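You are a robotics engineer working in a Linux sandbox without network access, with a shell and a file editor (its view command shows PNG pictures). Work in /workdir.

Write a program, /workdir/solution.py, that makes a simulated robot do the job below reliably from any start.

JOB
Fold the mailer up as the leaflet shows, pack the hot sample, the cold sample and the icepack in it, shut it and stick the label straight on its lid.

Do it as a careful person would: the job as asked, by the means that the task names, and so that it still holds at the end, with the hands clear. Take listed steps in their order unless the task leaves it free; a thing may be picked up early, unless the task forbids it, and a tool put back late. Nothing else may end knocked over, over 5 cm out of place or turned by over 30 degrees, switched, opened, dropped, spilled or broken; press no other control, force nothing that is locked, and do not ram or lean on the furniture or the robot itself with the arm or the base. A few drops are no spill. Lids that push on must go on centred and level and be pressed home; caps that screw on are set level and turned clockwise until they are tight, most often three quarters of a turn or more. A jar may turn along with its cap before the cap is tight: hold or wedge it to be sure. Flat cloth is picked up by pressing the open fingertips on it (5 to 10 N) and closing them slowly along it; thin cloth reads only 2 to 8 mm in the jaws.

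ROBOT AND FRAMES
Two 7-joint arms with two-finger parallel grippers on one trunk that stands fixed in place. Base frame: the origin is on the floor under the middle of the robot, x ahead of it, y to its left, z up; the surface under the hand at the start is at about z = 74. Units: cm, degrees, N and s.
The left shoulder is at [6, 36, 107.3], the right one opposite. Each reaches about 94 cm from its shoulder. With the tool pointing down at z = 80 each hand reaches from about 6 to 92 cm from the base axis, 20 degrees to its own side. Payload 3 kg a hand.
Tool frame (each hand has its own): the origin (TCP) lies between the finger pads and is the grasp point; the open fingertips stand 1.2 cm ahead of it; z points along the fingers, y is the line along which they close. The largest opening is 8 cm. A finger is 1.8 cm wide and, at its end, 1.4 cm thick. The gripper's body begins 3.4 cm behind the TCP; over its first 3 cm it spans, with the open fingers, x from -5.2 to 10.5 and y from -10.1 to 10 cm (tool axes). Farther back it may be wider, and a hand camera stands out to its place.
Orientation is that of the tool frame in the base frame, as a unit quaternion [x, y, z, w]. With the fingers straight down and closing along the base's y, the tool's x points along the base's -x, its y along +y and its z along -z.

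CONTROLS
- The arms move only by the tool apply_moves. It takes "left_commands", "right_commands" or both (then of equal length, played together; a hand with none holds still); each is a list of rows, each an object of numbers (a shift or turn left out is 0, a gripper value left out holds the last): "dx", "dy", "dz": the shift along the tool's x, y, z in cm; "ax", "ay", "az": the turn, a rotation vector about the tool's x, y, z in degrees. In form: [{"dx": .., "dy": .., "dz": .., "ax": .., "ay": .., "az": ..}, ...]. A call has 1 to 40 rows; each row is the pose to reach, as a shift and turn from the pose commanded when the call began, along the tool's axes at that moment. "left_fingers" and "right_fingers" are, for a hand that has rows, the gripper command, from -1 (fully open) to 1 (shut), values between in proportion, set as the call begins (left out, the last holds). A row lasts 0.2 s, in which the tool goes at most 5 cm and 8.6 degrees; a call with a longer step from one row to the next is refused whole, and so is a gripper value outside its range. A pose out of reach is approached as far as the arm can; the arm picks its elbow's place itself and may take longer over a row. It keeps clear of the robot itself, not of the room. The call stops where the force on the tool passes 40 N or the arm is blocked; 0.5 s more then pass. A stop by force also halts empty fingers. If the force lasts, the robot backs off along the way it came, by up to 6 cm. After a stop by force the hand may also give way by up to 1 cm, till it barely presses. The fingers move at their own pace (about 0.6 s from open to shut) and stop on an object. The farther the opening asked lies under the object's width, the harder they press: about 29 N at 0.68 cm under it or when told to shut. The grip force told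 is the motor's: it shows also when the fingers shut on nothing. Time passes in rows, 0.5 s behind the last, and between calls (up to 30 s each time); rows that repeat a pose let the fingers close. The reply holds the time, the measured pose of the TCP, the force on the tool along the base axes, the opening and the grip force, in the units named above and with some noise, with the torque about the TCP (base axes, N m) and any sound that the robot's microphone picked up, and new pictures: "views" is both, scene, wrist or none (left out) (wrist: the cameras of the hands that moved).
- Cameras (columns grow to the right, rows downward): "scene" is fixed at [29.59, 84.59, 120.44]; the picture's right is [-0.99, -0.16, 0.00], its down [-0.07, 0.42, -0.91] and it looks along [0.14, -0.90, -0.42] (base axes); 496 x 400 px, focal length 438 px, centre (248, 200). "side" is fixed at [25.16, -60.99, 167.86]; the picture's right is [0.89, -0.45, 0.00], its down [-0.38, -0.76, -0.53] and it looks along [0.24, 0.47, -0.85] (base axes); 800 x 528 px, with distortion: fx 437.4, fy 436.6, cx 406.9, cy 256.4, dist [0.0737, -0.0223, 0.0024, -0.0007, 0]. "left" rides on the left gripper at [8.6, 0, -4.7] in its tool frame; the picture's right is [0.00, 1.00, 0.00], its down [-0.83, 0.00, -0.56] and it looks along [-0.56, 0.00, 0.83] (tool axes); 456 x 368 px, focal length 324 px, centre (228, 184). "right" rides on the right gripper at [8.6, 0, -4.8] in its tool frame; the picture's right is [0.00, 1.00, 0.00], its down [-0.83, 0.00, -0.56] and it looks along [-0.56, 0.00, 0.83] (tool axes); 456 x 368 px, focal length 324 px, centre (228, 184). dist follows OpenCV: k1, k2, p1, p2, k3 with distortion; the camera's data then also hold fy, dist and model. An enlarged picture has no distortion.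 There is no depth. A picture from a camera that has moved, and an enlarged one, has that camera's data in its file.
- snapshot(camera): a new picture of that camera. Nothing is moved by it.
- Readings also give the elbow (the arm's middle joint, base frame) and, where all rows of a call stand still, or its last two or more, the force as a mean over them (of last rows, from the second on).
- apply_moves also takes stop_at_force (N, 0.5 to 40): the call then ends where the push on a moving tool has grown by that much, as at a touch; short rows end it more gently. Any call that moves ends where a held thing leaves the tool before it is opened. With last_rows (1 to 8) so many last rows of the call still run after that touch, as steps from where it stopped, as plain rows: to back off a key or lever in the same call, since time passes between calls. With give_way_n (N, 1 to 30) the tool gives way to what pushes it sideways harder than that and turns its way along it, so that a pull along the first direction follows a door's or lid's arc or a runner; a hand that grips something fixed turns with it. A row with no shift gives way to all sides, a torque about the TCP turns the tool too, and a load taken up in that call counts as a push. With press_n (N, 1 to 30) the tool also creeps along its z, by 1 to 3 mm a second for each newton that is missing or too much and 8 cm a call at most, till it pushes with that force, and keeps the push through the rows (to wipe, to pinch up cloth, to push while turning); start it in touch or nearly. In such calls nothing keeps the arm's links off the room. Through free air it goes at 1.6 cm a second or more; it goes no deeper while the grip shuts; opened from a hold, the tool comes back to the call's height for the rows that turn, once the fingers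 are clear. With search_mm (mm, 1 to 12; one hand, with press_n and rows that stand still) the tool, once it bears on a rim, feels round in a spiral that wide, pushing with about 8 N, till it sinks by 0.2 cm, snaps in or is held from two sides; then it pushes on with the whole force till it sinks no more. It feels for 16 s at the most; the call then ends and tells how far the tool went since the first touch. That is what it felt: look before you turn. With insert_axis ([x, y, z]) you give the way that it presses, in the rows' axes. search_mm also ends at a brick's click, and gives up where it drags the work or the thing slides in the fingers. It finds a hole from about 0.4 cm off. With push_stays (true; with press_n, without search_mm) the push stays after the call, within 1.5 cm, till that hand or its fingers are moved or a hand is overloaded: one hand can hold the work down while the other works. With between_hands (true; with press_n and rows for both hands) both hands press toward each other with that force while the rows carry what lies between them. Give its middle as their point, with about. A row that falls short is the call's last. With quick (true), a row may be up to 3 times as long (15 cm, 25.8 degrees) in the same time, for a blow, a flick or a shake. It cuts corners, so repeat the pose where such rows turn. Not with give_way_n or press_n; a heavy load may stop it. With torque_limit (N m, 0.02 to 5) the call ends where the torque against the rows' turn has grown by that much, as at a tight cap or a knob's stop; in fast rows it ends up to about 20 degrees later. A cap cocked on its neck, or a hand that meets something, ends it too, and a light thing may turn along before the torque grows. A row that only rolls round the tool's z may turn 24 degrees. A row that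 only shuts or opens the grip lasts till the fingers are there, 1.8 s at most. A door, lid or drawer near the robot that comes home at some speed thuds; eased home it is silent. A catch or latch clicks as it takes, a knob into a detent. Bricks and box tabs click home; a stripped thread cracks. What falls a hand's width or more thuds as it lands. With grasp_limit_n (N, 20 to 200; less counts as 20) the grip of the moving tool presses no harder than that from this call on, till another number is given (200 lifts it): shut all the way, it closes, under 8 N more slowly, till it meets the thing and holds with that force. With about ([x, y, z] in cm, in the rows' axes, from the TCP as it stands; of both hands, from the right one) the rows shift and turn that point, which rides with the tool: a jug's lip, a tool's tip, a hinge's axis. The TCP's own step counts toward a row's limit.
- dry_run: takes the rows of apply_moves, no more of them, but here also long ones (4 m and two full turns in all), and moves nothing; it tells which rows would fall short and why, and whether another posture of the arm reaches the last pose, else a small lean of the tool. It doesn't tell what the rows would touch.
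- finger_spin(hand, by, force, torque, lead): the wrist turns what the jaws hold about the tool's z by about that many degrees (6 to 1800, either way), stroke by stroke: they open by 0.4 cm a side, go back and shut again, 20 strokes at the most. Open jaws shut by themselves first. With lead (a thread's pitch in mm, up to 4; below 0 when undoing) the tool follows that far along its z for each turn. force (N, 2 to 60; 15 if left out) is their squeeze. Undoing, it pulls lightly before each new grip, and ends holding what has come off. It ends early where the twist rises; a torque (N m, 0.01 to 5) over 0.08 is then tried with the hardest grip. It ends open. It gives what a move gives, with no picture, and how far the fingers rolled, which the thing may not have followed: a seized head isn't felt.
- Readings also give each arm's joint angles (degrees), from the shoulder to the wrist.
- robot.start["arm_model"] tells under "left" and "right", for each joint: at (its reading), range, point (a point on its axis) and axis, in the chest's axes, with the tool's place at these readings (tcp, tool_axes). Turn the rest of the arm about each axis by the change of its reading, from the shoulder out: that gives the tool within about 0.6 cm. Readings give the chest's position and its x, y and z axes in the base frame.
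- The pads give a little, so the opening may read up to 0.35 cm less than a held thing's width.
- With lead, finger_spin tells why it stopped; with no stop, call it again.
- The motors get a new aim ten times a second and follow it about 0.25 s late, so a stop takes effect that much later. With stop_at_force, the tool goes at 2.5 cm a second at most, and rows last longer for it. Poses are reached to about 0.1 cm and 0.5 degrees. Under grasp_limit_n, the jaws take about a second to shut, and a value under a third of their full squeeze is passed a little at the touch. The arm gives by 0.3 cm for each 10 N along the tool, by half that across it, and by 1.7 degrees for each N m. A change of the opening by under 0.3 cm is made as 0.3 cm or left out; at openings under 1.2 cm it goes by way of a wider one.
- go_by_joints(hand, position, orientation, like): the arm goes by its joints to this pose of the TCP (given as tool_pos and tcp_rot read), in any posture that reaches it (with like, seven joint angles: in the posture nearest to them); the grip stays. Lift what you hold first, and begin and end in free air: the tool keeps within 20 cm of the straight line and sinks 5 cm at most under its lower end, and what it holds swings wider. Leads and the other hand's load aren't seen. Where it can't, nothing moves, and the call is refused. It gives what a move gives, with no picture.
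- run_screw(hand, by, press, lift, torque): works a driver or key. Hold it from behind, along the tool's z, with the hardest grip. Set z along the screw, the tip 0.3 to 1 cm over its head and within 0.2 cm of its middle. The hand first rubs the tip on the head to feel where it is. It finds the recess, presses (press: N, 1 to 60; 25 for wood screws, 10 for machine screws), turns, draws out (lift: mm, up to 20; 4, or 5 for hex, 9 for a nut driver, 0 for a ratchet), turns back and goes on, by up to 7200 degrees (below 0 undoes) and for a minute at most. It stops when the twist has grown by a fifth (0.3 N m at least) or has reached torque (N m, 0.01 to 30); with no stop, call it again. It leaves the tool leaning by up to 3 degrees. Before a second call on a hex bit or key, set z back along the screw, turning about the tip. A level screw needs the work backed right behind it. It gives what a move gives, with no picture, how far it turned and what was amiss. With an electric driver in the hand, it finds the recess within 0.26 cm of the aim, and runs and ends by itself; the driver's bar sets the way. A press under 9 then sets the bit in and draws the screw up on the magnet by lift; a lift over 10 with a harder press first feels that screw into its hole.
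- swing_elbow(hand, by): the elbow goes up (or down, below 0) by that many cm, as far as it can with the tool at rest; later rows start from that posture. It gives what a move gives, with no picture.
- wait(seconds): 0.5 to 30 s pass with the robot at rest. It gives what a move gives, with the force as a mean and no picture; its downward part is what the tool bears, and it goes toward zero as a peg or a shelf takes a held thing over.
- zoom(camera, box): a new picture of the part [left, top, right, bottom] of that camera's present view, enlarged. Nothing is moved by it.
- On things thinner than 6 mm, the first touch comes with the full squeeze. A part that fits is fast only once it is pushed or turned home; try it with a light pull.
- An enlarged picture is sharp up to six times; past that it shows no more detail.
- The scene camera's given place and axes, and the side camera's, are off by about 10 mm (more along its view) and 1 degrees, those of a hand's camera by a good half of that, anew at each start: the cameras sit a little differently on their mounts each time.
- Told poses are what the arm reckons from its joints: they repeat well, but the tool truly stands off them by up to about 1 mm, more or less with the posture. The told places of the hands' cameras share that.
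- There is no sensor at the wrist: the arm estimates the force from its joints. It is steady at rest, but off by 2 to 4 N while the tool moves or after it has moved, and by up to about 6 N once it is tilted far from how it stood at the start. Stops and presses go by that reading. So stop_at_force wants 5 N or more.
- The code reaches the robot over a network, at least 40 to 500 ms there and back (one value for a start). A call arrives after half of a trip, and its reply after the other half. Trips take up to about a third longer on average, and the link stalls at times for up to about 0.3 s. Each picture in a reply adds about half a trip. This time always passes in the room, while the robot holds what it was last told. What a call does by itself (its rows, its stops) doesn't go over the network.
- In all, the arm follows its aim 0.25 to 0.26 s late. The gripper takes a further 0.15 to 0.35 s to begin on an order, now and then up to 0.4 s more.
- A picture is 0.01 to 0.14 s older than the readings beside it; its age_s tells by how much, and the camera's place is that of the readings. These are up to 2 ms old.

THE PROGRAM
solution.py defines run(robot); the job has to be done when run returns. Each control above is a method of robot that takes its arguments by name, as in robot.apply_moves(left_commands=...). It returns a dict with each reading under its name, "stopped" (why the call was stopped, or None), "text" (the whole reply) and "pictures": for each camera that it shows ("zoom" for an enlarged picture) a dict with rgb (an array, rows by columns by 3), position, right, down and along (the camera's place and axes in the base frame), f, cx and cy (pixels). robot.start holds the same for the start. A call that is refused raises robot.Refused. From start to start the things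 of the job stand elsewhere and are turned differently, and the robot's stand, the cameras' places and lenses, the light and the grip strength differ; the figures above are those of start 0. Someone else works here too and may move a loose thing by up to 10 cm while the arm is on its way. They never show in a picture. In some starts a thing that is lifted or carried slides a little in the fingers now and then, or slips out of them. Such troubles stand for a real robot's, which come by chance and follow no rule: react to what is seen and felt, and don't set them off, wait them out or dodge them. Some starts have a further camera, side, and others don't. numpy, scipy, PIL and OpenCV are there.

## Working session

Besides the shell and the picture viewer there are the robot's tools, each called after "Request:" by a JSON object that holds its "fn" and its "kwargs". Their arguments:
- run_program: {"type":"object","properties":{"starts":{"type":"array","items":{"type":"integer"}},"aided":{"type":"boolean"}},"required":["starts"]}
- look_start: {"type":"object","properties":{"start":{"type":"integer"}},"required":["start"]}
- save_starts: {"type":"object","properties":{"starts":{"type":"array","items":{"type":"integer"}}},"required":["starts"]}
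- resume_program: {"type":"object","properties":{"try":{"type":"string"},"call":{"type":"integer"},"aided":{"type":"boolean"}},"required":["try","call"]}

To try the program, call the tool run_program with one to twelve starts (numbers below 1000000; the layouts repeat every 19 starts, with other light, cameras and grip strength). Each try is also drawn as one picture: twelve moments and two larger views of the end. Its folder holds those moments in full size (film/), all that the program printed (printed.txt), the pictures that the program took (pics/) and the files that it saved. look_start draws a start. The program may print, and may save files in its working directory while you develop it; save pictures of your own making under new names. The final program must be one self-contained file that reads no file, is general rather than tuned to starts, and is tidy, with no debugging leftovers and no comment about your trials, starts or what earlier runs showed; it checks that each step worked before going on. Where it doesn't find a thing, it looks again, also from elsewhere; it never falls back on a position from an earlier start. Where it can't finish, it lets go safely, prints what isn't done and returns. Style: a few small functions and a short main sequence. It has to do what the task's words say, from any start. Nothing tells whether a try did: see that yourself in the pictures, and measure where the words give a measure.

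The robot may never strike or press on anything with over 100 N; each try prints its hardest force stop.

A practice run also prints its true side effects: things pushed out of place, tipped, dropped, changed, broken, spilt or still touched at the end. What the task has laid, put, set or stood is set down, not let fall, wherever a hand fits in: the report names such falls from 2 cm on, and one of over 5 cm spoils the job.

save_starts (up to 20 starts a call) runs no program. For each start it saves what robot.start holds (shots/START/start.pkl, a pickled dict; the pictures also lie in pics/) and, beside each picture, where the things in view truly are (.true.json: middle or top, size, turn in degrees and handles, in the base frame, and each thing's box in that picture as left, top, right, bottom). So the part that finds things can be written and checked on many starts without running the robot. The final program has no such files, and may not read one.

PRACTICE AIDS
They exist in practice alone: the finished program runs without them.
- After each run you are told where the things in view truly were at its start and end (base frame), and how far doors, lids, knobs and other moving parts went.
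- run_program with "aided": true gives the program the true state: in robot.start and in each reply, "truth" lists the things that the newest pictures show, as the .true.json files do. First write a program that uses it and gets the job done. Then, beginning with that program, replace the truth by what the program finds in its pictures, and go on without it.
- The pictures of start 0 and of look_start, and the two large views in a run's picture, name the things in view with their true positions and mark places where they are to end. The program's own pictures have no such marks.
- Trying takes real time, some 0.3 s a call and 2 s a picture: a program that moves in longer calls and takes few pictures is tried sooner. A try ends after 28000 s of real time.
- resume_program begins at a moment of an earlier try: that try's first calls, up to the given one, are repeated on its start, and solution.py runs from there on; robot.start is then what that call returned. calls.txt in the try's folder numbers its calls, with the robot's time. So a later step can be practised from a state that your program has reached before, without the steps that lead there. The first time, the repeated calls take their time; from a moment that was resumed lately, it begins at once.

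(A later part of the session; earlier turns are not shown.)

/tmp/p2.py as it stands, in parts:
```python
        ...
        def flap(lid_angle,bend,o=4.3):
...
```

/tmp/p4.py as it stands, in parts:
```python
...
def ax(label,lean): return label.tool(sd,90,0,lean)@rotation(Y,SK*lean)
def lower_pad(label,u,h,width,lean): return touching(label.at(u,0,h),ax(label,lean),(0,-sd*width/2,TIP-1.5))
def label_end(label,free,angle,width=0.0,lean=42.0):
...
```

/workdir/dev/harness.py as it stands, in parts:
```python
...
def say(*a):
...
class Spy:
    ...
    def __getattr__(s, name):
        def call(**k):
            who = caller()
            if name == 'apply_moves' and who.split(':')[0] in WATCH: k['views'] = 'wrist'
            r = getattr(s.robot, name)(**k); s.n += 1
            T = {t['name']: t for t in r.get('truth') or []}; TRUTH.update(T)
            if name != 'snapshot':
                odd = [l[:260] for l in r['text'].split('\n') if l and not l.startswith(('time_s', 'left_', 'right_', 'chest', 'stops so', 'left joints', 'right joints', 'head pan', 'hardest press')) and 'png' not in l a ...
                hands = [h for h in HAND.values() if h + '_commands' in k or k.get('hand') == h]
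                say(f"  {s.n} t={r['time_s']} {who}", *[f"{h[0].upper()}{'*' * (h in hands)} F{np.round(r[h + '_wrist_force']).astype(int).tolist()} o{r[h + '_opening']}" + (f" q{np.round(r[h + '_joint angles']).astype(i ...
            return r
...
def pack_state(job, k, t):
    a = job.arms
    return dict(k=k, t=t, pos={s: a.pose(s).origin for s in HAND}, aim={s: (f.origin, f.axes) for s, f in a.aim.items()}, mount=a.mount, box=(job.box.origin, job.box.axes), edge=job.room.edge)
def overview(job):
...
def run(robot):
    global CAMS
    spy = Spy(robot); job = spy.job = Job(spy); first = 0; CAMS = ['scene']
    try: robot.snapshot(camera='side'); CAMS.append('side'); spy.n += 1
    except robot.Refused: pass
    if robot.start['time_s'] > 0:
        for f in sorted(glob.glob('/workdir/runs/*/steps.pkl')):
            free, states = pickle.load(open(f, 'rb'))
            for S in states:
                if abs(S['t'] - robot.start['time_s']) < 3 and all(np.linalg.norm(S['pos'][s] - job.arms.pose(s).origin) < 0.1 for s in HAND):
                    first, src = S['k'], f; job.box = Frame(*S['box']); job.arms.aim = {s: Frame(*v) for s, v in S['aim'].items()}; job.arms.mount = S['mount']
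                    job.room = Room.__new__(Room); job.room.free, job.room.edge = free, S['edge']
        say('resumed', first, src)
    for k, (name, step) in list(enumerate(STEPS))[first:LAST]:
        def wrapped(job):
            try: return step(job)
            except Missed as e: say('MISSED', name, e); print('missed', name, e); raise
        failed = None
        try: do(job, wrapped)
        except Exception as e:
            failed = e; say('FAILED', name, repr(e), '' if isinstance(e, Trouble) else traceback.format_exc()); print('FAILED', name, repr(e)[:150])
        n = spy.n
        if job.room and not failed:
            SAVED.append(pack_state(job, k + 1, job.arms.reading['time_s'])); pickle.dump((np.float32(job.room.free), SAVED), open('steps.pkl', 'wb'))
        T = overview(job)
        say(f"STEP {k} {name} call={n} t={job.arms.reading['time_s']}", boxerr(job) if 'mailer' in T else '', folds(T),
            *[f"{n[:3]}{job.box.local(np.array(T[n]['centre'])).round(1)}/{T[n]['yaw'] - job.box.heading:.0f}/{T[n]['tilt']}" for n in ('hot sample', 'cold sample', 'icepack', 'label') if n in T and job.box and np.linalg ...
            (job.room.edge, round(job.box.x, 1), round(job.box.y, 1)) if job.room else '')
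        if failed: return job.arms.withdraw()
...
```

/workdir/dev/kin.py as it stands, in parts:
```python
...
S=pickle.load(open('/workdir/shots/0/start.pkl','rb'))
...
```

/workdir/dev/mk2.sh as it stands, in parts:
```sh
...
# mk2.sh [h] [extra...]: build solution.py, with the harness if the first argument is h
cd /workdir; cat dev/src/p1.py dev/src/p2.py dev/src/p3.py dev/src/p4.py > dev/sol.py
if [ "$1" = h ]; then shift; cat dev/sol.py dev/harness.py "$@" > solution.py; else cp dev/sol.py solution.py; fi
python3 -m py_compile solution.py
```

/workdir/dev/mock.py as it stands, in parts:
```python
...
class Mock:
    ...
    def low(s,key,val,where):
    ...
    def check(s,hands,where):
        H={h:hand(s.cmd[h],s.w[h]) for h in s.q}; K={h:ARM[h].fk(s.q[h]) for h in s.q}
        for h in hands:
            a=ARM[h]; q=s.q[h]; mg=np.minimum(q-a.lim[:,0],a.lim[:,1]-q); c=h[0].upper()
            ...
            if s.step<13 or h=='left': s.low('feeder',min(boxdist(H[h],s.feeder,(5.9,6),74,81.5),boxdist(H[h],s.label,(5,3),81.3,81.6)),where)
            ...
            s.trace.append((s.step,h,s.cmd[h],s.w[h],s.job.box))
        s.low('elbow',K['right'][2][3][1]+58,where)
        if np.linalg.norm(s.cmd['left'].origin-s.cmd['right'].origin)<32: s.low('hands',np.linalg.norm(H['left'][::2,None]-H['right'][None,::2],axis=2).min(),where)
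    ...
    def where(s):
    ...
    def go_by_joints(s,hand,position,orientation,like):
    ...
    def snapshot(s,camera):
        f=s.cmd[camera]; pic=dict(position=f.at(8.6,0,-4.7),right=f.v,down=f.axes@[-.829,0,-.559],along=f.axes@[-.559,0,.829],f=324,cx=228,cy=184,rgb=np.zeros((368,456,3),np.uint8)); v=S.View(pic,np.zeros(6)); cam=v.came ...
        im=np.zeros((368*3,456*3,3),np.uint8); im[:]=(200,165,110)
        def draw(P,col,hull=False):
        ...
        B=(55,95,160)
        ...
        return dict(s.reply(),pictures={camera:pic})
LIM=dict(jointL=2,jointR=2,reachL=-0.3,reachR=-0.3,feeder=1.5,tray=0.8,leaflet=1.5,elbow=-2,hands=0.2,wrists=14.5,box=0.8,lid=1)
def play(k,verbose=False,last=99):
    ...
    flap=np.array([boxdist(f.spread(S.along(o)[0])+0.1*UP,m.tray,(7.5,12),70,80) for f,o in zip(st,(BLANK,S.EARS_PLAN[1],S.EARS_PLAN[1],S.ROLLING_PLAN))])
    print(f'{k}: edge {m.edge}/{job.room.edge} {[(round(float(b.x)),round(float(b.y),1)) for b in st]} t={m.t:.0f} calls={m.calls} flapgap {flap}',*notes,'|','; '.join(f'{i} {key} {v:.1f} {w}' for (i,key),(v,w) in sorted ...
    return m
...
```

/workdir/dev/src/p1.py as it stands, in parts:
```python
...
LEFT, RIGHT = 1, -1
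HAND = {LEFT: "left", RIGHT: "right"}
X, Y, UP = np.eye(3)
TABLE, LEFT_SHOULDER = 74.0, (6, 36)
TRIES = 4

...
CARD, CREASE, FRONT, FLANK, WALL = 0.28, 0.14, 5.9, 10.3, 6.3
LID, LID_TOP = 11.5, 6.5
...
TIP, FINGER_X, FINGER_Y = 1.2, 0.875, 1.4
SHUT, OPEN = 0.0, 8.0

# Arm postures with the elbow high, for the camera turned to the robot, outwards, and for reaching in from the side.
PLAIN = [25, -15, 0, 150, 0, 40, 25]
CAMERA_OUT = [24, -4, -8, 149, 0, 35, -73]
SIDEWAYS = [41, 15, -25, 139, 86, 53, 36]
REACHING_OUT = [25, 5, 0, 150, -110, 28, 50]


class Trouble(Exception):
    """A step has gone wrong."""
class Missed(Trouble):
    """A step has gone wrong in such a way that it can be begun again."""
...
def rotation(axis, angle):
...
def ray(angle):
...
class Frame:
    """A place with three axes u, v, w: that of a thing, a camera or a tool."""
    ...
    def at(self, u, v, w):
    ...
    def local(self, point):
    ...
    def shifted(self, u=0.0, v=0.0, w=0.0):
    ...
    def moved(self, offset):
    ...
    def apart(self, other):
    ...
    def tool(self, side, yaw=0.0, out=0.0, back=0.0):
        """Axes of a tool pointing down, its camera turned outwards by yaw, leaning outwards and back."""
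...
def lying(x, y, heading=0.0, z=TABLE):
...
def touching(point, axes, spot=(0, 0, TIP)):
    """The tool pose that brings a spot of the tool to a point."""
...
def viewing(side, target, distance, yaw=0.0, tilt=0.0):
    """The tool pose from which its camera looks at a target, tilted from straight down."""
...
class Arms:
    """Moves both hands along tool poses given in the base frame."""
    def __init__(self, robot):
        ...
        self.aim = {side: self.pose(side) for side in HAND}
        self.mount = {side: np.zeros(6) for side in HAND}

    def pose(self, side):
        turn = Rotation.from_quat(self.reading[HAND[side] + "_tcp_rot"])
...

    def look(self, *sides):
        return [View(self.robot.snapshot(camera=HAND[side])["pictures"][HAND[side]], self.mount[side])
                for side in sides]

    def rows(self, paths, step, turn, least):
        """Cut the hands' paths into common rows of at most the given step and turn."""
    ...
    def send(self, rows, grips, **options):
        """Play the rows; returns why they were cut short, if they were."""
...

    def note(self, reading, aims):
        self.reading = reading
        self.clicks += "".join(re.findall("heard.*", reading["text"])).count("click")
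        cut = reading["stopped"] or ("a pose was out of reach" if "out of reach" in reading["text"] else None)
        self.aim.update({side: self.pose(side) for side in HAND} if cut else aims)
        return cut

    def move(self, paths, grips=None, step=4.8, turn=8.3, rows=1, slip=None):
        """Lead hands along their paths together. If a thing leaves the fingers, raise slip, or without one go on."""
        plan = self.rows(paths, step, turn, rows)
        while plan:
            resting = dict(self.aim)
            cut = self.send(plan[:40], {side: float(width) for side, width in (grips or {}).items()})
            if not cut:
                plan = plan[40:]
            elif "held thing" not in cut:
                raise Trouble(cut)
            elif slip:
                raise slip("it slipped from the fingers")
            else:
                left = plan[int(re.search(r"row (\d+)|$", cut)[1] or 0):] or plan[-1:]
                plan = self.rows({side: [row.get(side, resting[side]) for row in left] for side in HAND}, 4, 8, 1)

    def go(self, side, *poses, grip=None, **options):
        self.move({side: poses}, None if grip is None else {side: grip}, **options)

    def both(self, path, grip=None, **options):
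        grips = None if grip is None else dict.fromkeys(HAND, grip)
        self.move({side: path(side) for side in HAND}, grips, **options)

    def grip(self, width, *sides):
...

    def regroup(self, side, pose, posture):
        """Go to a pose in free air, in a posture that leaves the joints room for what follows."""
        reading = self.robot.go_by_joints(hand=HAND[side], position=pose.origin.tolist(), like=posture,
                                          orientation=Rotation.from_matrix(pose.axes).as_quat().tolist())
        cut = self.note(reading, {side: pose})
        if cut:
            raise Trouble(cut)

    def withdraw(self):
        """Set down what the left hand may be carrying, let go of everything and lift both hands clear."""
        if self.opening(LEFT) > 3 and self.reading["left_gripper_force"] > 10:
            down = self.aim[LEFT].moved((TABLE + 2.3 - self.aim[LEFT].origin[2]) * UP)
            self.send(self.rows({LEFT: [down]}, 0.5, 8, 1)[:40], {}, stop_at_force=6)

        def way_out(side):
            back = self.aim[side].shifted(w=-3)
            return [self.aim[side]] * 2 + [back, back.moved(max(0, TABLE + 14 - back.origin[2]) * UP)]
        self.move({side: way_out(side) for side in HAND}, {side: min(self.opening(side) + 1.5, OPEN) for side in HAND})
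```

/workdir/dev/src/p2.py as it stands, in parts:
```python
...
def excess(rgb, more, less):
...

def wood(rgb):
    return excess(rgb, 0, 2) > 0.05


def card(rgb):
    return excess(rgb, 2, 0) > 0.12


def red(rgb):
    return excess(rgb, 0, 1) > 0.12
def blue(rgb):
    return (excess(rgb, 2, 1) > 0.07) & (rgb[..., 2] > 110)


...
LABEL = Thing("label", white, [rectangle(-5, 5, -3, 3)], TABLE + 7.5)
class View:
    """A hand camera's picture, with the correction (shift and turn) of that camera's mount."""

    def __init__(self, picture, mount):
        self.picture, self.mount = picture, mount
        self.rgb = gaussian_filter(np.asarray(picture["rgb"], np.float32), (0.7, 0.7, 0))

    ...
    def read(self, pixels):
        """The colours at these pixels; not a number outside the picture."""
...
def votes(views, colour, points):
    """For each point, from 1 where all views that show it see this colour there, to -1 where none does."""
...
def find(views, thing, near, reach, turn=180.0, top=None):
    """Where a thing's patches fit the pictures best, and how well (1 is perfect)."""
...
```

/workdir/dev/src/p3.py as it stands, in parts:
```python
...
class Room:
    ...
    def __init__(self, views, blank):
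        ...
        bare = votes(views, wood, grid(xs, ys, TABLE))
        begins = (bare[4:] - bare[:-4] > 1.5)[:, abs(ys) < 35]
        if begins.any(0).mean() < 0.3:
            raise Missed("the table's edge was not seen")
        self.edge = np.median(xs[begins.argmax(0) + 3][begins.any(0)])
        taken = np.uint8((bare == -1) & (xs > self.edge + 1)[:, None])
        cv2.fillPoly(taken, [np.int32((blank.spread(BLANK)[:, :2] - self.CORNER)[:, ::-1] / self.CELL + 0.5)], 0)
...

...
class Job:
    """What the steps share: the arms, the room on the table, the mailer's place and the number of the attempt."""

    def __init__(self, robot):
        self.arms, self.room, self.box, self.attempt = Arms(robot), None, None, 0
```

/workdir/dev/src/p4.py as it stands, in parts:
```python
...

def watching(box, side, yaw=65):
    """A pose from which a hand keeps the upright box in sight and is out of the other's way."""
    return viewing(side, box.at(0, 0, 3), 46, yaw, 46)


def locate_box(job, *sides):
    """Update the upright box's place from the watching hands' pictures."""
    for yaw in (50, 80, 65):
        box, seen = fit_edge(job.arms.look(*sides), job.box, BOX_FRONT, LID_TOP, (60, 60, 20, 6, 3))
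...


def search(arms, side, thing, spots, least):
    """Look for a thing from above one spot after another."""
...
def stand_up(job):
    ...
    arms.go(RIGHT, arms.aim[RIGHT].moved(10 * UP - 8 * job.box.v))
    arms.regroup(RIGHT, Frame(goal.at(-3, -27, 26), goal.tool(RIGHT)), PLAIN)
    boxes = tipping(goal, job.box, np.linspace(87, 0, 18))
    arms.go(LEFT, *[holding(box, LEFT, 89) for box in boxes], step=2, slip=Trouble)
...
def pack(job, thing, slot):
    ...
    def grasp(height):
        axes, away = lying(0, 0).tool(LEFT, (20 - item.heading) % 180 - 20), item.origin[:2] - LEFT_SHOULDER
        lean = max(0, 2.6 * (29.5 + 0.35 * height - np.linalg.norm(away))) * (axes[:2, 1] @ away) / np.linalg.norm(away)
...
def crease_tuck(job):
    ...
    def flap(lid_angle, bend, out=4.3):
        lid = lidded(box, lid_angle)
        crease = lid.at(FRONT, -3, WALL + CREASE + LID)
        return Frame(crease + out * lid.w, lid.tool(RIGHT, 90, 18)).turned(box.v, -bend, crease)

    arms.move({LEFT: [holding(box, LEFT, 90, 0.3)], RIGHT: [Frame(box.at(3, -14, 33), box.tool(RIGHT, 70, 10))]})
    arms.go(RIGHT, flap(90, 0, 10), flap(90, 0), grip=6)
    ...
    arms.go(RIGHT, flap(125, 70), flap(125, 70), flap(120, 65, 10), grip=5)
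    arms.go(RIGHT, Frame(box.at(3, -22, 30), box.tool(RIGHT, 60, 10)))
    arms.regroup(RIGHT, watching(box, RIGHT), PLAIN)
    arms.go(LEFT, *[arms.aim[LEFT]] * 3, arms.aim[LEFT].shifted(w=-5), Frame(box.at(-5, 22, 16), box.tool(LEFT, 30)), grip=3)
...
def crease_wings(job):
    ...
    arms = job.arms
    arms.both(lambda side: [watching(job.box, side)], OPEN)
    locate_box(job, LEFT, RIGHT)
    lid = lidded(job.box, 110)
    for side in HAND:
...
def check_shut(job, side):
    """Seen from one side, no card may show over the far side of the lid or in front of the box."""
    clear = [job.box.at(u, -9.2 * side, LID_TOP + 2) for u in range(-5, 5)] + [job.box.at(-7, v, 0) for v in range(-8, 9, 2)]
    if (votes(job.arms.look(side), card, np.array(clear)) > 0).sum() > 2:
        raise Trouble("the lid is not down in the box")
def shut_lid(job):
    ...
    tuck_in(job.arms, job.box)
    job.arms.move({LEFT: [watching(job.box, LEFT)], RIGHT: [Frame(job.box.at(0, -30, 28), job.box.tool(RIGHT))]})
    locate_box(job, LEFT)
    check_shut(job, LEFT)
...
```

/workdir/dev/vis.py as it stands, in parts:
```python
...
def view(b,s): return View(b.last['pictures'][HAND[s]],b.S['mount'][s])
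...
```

```bash
cd /workdir/dev; cp -r src src_095; python3 - <<'E'
import re
def sub(f,a,b,n=1):
    s=open(f).read(); assert s.count(a)>=1,(f,a); assert n==0 or s.count(a)==n,(f,a,s.count(a)); open(f,'w').write(s.replace(a,b))
f='src/p1.py'
sub(f,'TABLE, LEFT_SHOULDER = 74.0, (6, 36)\nTRIES = 4','SHOULDER = {LEFT: np.array([6, 36, 107.3]), RIGHT: np.array([6, -36, 107.3])}\nTABLE = 74.0\nTRIES = 4')
sub(f,'# Arm postures with the elbow high, for the camera turned to the robot, outwards, and for reaching in from the side.','# Joint angles with the elbow high: the camera turned to the robot, turned outwards, and reaching in from the side.')
sub(f,'REACHING_OUT = [25, 5, 0, 150, -110, 28, 50]\n','')
sub(f,'CAMERA_OUT = [24, -4, -8, 149, 0, 35, -73]','CAMERA_OUT = [24, -10, -8, 149, 0, 42, -73]')
sub(f,'''        self.mount = {side: np.zeros(6) for side in HAND}
''','''        self.mount = {side: np.zeros(6) for side in HAND}
        self.gain = {}
''')
sub(f,'''    def look(self, *sides):
        return [View(self.robot.snapshot(camera=HAND[side])["pictures"][HAND[side]], self.mount[side])
                for side in sides]
''','''    def view(self, side):
        picture = self.robot.snapshot(camera=HAND[side])["pictures"][HAND[side]]
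        if side not in self.gain:
            self.gain[side] = balance(np.asarray(picture["rgb"], np.float32))
        return View(picture, self.gain[side], self.mount[side])

    def look(self, *sides):
        return [self.view(side) for side in sides]
''')
s=open(f).read(); a=s.index('    def note(self'); b=s.index('    def go(self')
s=s[:a]+'''    def note(self, reading, aims):
        self.reading = reading
        self.clicks += "".join(re.findall("heard.*", reading["text"])).count("click")
        cut = reading["stopped"] or "".join(re.findall("out of reach.*", reading["text"]))
        self.aim.update({side: self.pose(side) for side in (HAND if reading["stopped"] else aims)} if cut else aims)
        return cut

    def move(self, paths, grips=None, step=4.8, turn=8.3, rows=1, slip=None):
        """Lead hands along their paths together. If a thing leaves the fingers, raise slip, or without one go on."""
        plan = self.rows(paths, step, turn, rows)
        while plan:
            resting = dict(self.aim)
            cut = self.send(plan[:40], {side: float(width) for side, width in (grips or {}).items()})
            done = int(re.search(r"row (\\d+)|$", cut)[1] or 0)
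            if not cut:
                plan = plan[40:]
            elif "held thing" in cut and slip:
                raise slip("it slipped from the fingers")
            elif "held thing" in cut:
                plan = self.rejoin(plan[done:] or plan[-1:], resting)
            elif re.search(r"short by 0\\.\\d+ cm and [0-5]\\.", cut):
                plan = plan[done:] and self.rejoin(plan[done:], resting)
            else:
                raise Trouble(cut)

    def rejoin(self, rows, resting):
        """The rows that are left after a stop, with a hand that has none going back to where it rested."""
        return self.rows({side: [row.get(side, resting[side]) for row in rows] for side in HAND}, 4.8, 8.3, 1)

'''+s[b:]
a=s.index('    def regroup(self')
s=s[:a]+'''    def regroup(self, side, pose, posture):
        """Go to a pose in free air, if possible in a posture that leaves the joints room for what follows."""
        try:
            reading = self.robot.go_by_joints(hand=HAND[side], position=pose.origin.tolist(), like=posture,
                                              orientation=Rotation.from_matrix(pose.axes).as_quat().tolist())
        except self.robot.Refused:
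            return self.go(side, pose)
        cut = self.note(reading, {side: pose})
        if cut:
            raise Trouble(cut)

    def withdraw(self):
        """Set down what the left hand may be carrying, let go of everything and lift both hands clear."""
        if self.opening(LEFT) > 3 and self.reading["left_gripper_force"] > 10:
            down = self.aim[LEFT].moved((TABLE + 2.3 - self.aim[LEFT].origin[2]) * UP)
            self.send(self.rows({LEFT: [down]}, 1, 8, 1)[:40], {}, stop_at_force=6)
        for side in HAND:
            back = self.aim[side].shifted(w=-3)
            way_out = [self.aim[side]] * 4 + [back, back.moved(max(0, TABLE + 14 - back.origin[2]) * UP)]
            self.send(self.rows({side: way_out}, 3, 8, 1), {side: min(self.opening(side) + 1.5, OPEN)})


'''
open(f,'w').write(s)
f='src/p2.py'
sub(f,'''def wood(rgb):
    return excess(rgb, 0, 2) > 0.05
''','''def wood(rgb):
    return excess(rgb, 0, 2) > 0.06


def balance(rgb):
    """Gains that take out a camera's colour cast, from a picture that mostly shows the wooden table."""
    tint = np.median(rgb[wood(rgb)], 0)
    return np.float32((1.21, 1.025, 0.765)) * tint.mean() / tint
''')
sub(f,'return (excess(rgb, 2, 1) > 0.07) & (rgb[..., 2] > 110)','return excess(rgb, 2, 1) > np.where(rgb[..., 2] > 110, 0.07, 0.15)')
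sub(f,'''    def __init__(self, picture, mount):
        self.picture, self.mount = picture, mount
        self.rgb = gaussian_filter(np.asarray(picture["rgb"], np.float32), (0.7, 0.7, 0))''','''    def __init__(self, picture, gain, mount):
        self.picture, self.mount = picture, mount
        self.rgb = gain * gaussian_filter(np.asarray(picture["rgb"], np.float32), (0.7, 0.7, 0))''')
f='src/p3.py'
sub(f,'''        begins = (bare[4:] - bare[:-4] > 1.5)[:, abs(ys) < 35]
        if begins.any(0).mean() < 0.3:
            raise Missed("the table's edge was not seen")
        self.edge = np.median(xs[begins.argmax(0) + 3][begins.any(0)])
''','''        rise = np.convolve(bare[xs < 45][:, abs(ys) < 35].mean(1), [0.25] * 4 + [-0.25] * 4, "valid")
        if rise.max() < 0.6:
            raise Missed("the table's edge was not seen")
        self.edge = xs[rise.argmax() + 4]
''')
sub(f,'''    """What the steps share: the arms, the room on the table, the mailer's place and the number of the attempt."""

    def __init__(self, robot):
        self.arms, self.room, self.box, self.attempt = Arms(robot), None, None, 0''','''    """What the steps share."""

    def __init__(self, robot):
        self.arms, self.attempt = Arms(robot), 0
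        self.room = self.box = self.camera_side = None''')
f='src/p4.py'
sub(f,'''def watching(box, side, yaw=65):''','''def watching(box, side, yaw=85):''')
sub(f,'viewing(side, box.at(0, 0, 3), 46, yaw, 46)','viewing(side, box.at(0, 0, 3), 45, yaw, 46)')
sub(f,'for yaw in (50, 80, 65):','for yaw in (75, 100, 85):')
sub(f,'''    arms.regroup(RIGHT, Frame(goal.at(-3, -27, 26), goal.tool(RIGHT)), PLAIN)
    boxes''','''    arms.regroup(RIGHT, Frame(goal.at(2, -25, 28), goal.tool(RIGHT, 90)), CAMERA_OUT)
    boxes''')
sub(f,'item.origin[:2] - LEFT_SHOULDER','(item.origin - SHOULDER[LEFT])[:2]')
sub(f,'''lid.at(FRONT, -3, WALL + CREASE + LID)
        return Frame(crease + out * lid.w, lid.tool(RIGHT, 90, 18))''','''lid.at(FRONT, -7, WALL + CREASE + LID)
        return Frame(crease + out * lid.w, lid.tool(RIGHT, 90, -3))''')
sub(f,'RIGHT: [Frame(box.at(3, -14, 33), box.tool(RIGHT, 70, 10))]})','RIGHT: [flap(90, 0, 10).moved(-8 * box.v)]})')
sub(f,'''    arms.go(RIGHT, Frame(box.at(3, -22, 30), box.tool(RIGHT, 60, 10)))
    arms.regroup(RIGHT, watching(box, RIGHT), PLAIN)''','''    arms.go(RIGHT, Frame(box.at(4, -16, 29), box.tool(RIGHT, 90, -10)))
    arms.regroup(RIGHT, watching(box, RIGHT), CAMERA_OUT)''')
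sub(f,'''    arms.both(lambda side: [watching(job.box, side)], OPEN)
    locate_box(job, LEFT, RIGHT)
    lid =''','''    arms.regroup(LEFT, watching(job.box, LEFT), CAMERA_OUT)
    locate_box(job, LEFT, RIGHT)
    lid =''')
sub(f,'''    """Seen from one side, no card may show over the far side of the lid or in front of the box."""
    clear = [job.box.at(u, -9.2 * side, LID_TOP + 2) for u in range(-5, 5)] + [job.box.at(-7, v, 0) for v in range(-8, 9, 2)]
''','''    """Seen from one side, no card may show over the far side of the lid."""
    clear = [job.box.at(u, -9.2 * side, LID_TOP + 2) for u in range(-5, 5)]
''')
sub(f,'''    job.arms.move({LEFT: [watching(job.box, LEFT)], RIGHT: [Frame(job.box.at(0, -30, 28), job.box.tool(RIGHT))]})
''','''    job.arms.regroup(RIGHT, Frame(job.box.at(0, -30, 28), job.box.tool(RIGHT)), PLAIN)
    job.arms.regroup(LEFT, watching(job.box, LEFT), CAMERA_OUT)
''')
s=open(f).read(); a=s.index('def lower_pad('); b=s.index('    locate_box(job, LEFT, RIGHT)\n    seen, quality = find(arms.look(LEFT, RIGHT), LABEL')
s=s[:a]+'''def at_label(label, side, u, height, lean, spot):
    """A spot of the right hand at this place, the hand leaning back and its camera on the given side of the label."""
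    return touching(label.at(u, 0, height), label.tool(side, 90, 0, lean) @ rotation(Y, lean / 4), spot)


def lower_pad(label, side, u, height, width, lean):
    """The nearer finger, with the spot of its pad that meets the label's end."""
    return at_label(label, side, u, height, lean, (0, -side * width / 2, TIP - 1.5))


def label_end(label, side, free, angle, width=0.0, lean=42.0):
    """That pad at the label's near end, when so much of the label stands up from where it sticks by this angle."""
    cos, sin = ray(angle)
    return lower_pad(label, side, -5 + free - free * cos, free * sin, width, lean)


def peel_label(job):
    """Lift the label's overhanging end with one finger, pinch it and peel the label off the feeder."""
    arms = job.arms
    label = search(arms, RIGHT, LABEL, [(53, -41), (62, -46), (46, -32)], 0.7)
    label = lying(label.x, label.y, (label.heading + 90) % 180 - 90, LABEL.top)
    # The wrist reaches this lean only with the camera on that side of the label's line on which the shoulder is.
    side = job.camera_side = LEFT if label.local(SHOULDER[RIGHT])[1] > 1 else RIGHT
    above, under = Frame(label.at(-3, 0, 10), label.tool(side, 60, -20, 15)), label_end(label, side, 3.3, -10, 4.4)
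    arms.go(RIGHT, above, under.shifted(w=-5).moved(4 * UP), under.shifted(w=-4), grip=4.4)
    seen, quality = find(arms.look(RIGHT), LABEL, label, 2, 10)
    if quality < 0.5 or label.apart(seen)[0] > 1:
        arms.go(RIGHT, under.shifted(w=-5).moved(4 * UP), above)
        raise Missed("the label has been moved")
    arms.go(RIGHT, under, step=1.5)
    arms.go(RIGHT, *[label_end(label, side, 3.3, angle, 4.4) for angle in (0, 10, 20)], step=0.3)
    for angle, width in ((30, 2.8), (40, 1.3), (48, SHUT)):
        arms.go(RIGHT, label_end(label, side, 3.3, angle, width), grip=width, rows=4)
    arms.go(RIGHT, label_end(label, side, 11, 48), step=0.5)
    arms.go(RIGHT, label_end(label, side, 16, 48), step=1)
    left_behind = [label.at(u, v, 0) for u in range(-2, 3) for v in (-2.6, 2.6)]
    stayed = (votes(arms.look(RIGHT), white, np.array(left_behind)) > 0).sum() > 4
    arms.go(RIGHT, above.moved(6 * label.u + 8 * UP))
    if stayed:
        raise Missed("the label did not come off the feeder")


def label_place(box):
    return box.shifted(0, -2, LID_TOP)


def stick_label(job):
    """Lay the label on from its far end, pin it with the upper finger and open the lower one off its glue."""
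    arms, side = job.arms, job.camera_side
    yaws = (0, 100, 200) if side == LEFT else (0, 50)
    arms.go(RIGHT, *[Frame(job.box.at(5, -14, 24), job.box.tool(RIGHT, yaw)) for yaw in yaws])
    locate_box(job, LEFT)
    label = label_place(job.box).shifted(-0.3)

    def pinning(height, width, lean):
        return at_label(label, side, 0, height, lean, (0, side * width / 2, TIP))

    laying = [label_end(label, side, *way, lean=45) for way in ((10, 52), (10, 45), (10, 35), (7.6, 34), (4.5, 37))]
    opening = ((-4.05, 2.7, 2, 40), (-4.15, 2.6, 4.2, 30), (-4.25, 2.3, 4.2, 15), (-4.35, 2.0, 4.2, -3))
    arms.go(RIGHT, Frame(label.at(0, 0, 17), label.tool(RIGHT, 170 + 80 * side, -15, 20)), laying[0].moved(6 * UP),
            laying[0].moved(UP))
    arms.go(RIGHT, *laying, step=0.4)
    arms.go(RIGHT, *[lower_pad(label, side, *way) for way in opening], grip=4.2)
    arms.go(RIGHT, pinning(0.3, 4.2, -5), pinning(-0.35, 4.2, -6), pinning(-0.35, 4.2, -6), step=0.35)
    for width, lean in ((5.5, -5), (6.8, -4), (OPEN, -3)):
        arms.go(RIGHT, pinning(-0.35, width, lean), grip=width, rows=2)
    arms.go(RIGHT, pinning(4, OPEN, -3), pinning(9, OPEN, -3))


def press_label(job):
    """Press the label on along its length, take the hands away and see that it is straight."""
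    arms, label = job.arms, label_place(job.box)

    def dab(u, height):
        return touching(label.at(u, 0, height), label.tool(RIGHT, 90))

    arms.regroup(RIGHT, dab(3.3, 9), CAMERA_OUT)
    for u in (3.3, 0, -3.3):
        arms.go(RIGHT, dab(u, 2.5), dab(u, 0.7), grip=SHUT, rows=2)
        arms.go(RIGHT, dab(u, -0.25), dab(u, -0.25), dab(u, 0.7), step=0.25)
    arms.go(RIGHT, dab(-3.3, 10), watching(job.box, RIGHT), grip=OPEN)
'''+s[b:]
open(f,'w').write(s)
f='harness.py'
sub(f,'mount=a.mount,','mount=a.mount, gain=a.gain, cs=job.camera_side,')
sub(f,"job.arms.mount = S['mount']","job.arms.mount = S['mount']; job.arms.gain = S['gain']; job.camera_side = S['cs']")
sub(f,"r = getattr(s.robot, name)(**k); s.n += 1","""try: r = getattr(s.robot, name)(**k); s.n += 1
            except s.Refused as e: say('REFUSED', who, e); raise""")
f='mock.py'
sub(f,'v=S.View(pic,np.zeros(6))','v=S.View(pic,1,np.zeros(6))')
sub(f,'im[:]=(200,165,110)','im[:]=(192,162,121)')
sub(f,"s.low('elbow',K['right'][2][3][1]+58,where)","s.low('elbow',K['right'][2][3][1]+50,where); s.low('elbowL',54-K['left'][2][3][1],where)")
sub(f,"elbow=-2,","elbow=0,elbowL=0,")
sub(f," and not(i==7 and key in('jointR','reachR','wrists'))","")
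E
cat > x1.py <<'E'

WATCH = ()
def locate_box(job, *s): pass
def check_shut(job, s): pass
def air_pinch(self, *sides, failure=None): self.grip(SHUT, *sides)
Arms.pinch = air_pinch
E
./mk2.sh h; bash mockall.sh
```

```text
16: edge 23/23.0 [(32, 0.0), (42, 0.0), (42, 0.0), (32, -4.0), (46, 0.0)] t=420 calls=189 flapgap [9.  2.2 2.2 8.8] shovegap 4.6>5.3 | 5 jointR 1.6 swing_flap_over:762 q4 
0: edge 23/23.0 [(32, -0.5), (42, -5.0), (42, -5.0), (32, -3.5), (46, -0.5)] t=443 calls=189 flapgap [1.6 0.6 0.6 2.2] shovegap 0.3>0.8 | 5 jointR 1.8 swing_flap_over:762 q4; 10 jointL 1.8 pack:864 q4; 10 reachL -0.6 pack:858; 14 jointR 0.0 stick_label:1065 q7 
1: edge 33/33.0 [(42, -8.0), (40, -5.0), (42, -8.0), (35, -6.0), (46, -3.5)] t=427 calls=189 flapgap [1.5 0.5 1.  1.3] shovegap 4.0>0.3 | 1 reachL -0.9 raise_walls:618; 2 reachR -0.4 fold_front_ear:685 
2: edge 23/23.0 [(32, -1.0), (42, -4.0), (42, -4.0), (32, -4.0), (46, 0.0)] t=440 calls=189 flapgap [1.9 1.3 1.3 3.9] shovegap 6.5>1.5 | 5 jointR 1.6 swing_flap_over:762 q4; 10 reachL -1.1 pack:858; 14 jointR 0.0 stick_label:1065 q7 
3: edge 33/33.0 [(42, 0.0), (42, 2.0), (42, 0.0), (35, 0.0), (46, 0.0)] t=431 calls=189 flapgap [4.9 2.7 4.7 5.8] shovegap 2.6>2.1 |  
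4: edge 23/23.0 [(32, -0.0), (42, 7.5), (42, 0.0), (32, -1.0), (46, 0.0)] t=437 calls=189 flapgap [11.9  1.7  8.9 12.1] shovegap 0.3>1.9 | 9 elbowL -0.3 pack:859; 10 elbowL -0.1 pack:859 
5: edge 33/33.0 [(42, -3.0), (40, 0.0), (40, 0.0), (35, -2.5), (46, 0.0)] t=427 calls=189 flapgap [1.6 1.5 1.5 2.4] shovegap 1.4>0.4 | 10 elbowL -0.3 pack:859 
6: edge 33/33.0 [(42, -0.0), (42, 0.0), (42, 0.0), (35, 0.0), (46, 0.0)] t=430 calls=189 flapgap [5.4 5.3 5.3 5.4] shovegap 7.5>5.4 | 14 jointR 0.0 stick_label:1065 q7 
7: edge 28/28.0 [(37, 0.0), (42, 3.0), (42, 0.0), (35, 0.0), (46, 0.0)] t=441 calls=189 flapgap [9.5 3.2 5.6 7.5] shovegap 2.3>3.2 |  
8: edge 23/23.0 [(32, 0.0), (42, 2.0), (42, 0.0), (32, -4.0), (46, 0.0)] t=438 calls=189 flapgap [11.8  6.6  8.5 14.8] shovegap 6.5>7.4 | 5 jointR 1.6 swing_flap_over:762 q4; 14 jointR 0.1 stick_label:1065 q7 
9: edge 23/23.0 [(32, 0.0), (42, 1.5), (42, 0.0), (32, -4.0), (46, 0.0)] t=435 calls=189 flapgap [11.8  4.5  5.2 12.1] shovegap 3.8>4.2 | 5 jointR 1.6 swing_flap_over:762 q4 
10: edge 23/23.0 [(32, -0.0), (42, 3.5), (42, 0.0), (32, -1.5), (46, 0.0)] t=439 calls=189 flapgap [11.7  2.   5.5  9.7] shovegap 4.4>2.6 |  
11: edge 33/33.0 [(42, 0.0), (42, 0.0), (42, 0.0), (35, 0.0), (46, 0.0)] t=433 calls=189 flapgap [11.8 11.6 11.6 12.9] shovegap 2.6>4.3 | 10 elbowL -1.2 pack:864 
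12: edge 33/33.0 [(42, -6.0), (42, -6.0), (42, -6.0), (35, -4.5), (46, -4.5)] t=441 calls=189 flapgap [1.8 1.5 1.5 1.8] shovegap 5.5>1.2 | 14 jointR 0.0 stick_label:1065 q7 
13: edge 33/33.0 [(42, -0.0), (42, 0.0), (42, 0.0), (35, -3.0), (46, -3.0)] t=434 calls=189 flapgap [2.4 1.8 1.8 3.2] shovegap 3.0>1.2 | 1 tray 0.3 shove:556; 9 elbowL -1.4 pack:859; 10 elbowL -8.5 pack:859 
14: edge 23/23.0 [(32, -2.0), (40, -6.5), (42, -8.5), (32, -4.0), (46, -6.5)] t=437 calls=189 flapgap [0.6 1.6 1.8 1.8] shovegap 0.7>0.6 | 2 jointR 1.6 fold_front_ear:685 q4; 5 jointR 1.6 swing_flap_over:762 q4 
15: edge 28/28.0 [(37, 0.0), (42, 5.0), (42, 0.0), (35, 0.0), (46, 0.0)] t=438 calls=189 flapgap [12.7  5.   8.5 10.4] shovegap 5.6>6.0 | 9 elbowL -5.4 pack:859; 10 elbowL -0.4 pack:859 
17: edge 33/33.0 [(42, -0.0), (42, -0.5), (42, -0.5), (35, -1.0), (46, -2.0)] t=443 calls=189 flapgap [2.1 1.8 1.8 2.4] shovegap 3.2>1.0 | 14 jointR 0.0 stick_label:1065 q7 
18: edge 33/33.0 [(42, -0.0), (42, 0.0), (42, 0.0), (35, 0.0), (46, 0.0)] t=424 calls=189 flapgap [6.5 6.4 6.4 7.5] shovegap 6.2>6.0 |  
```

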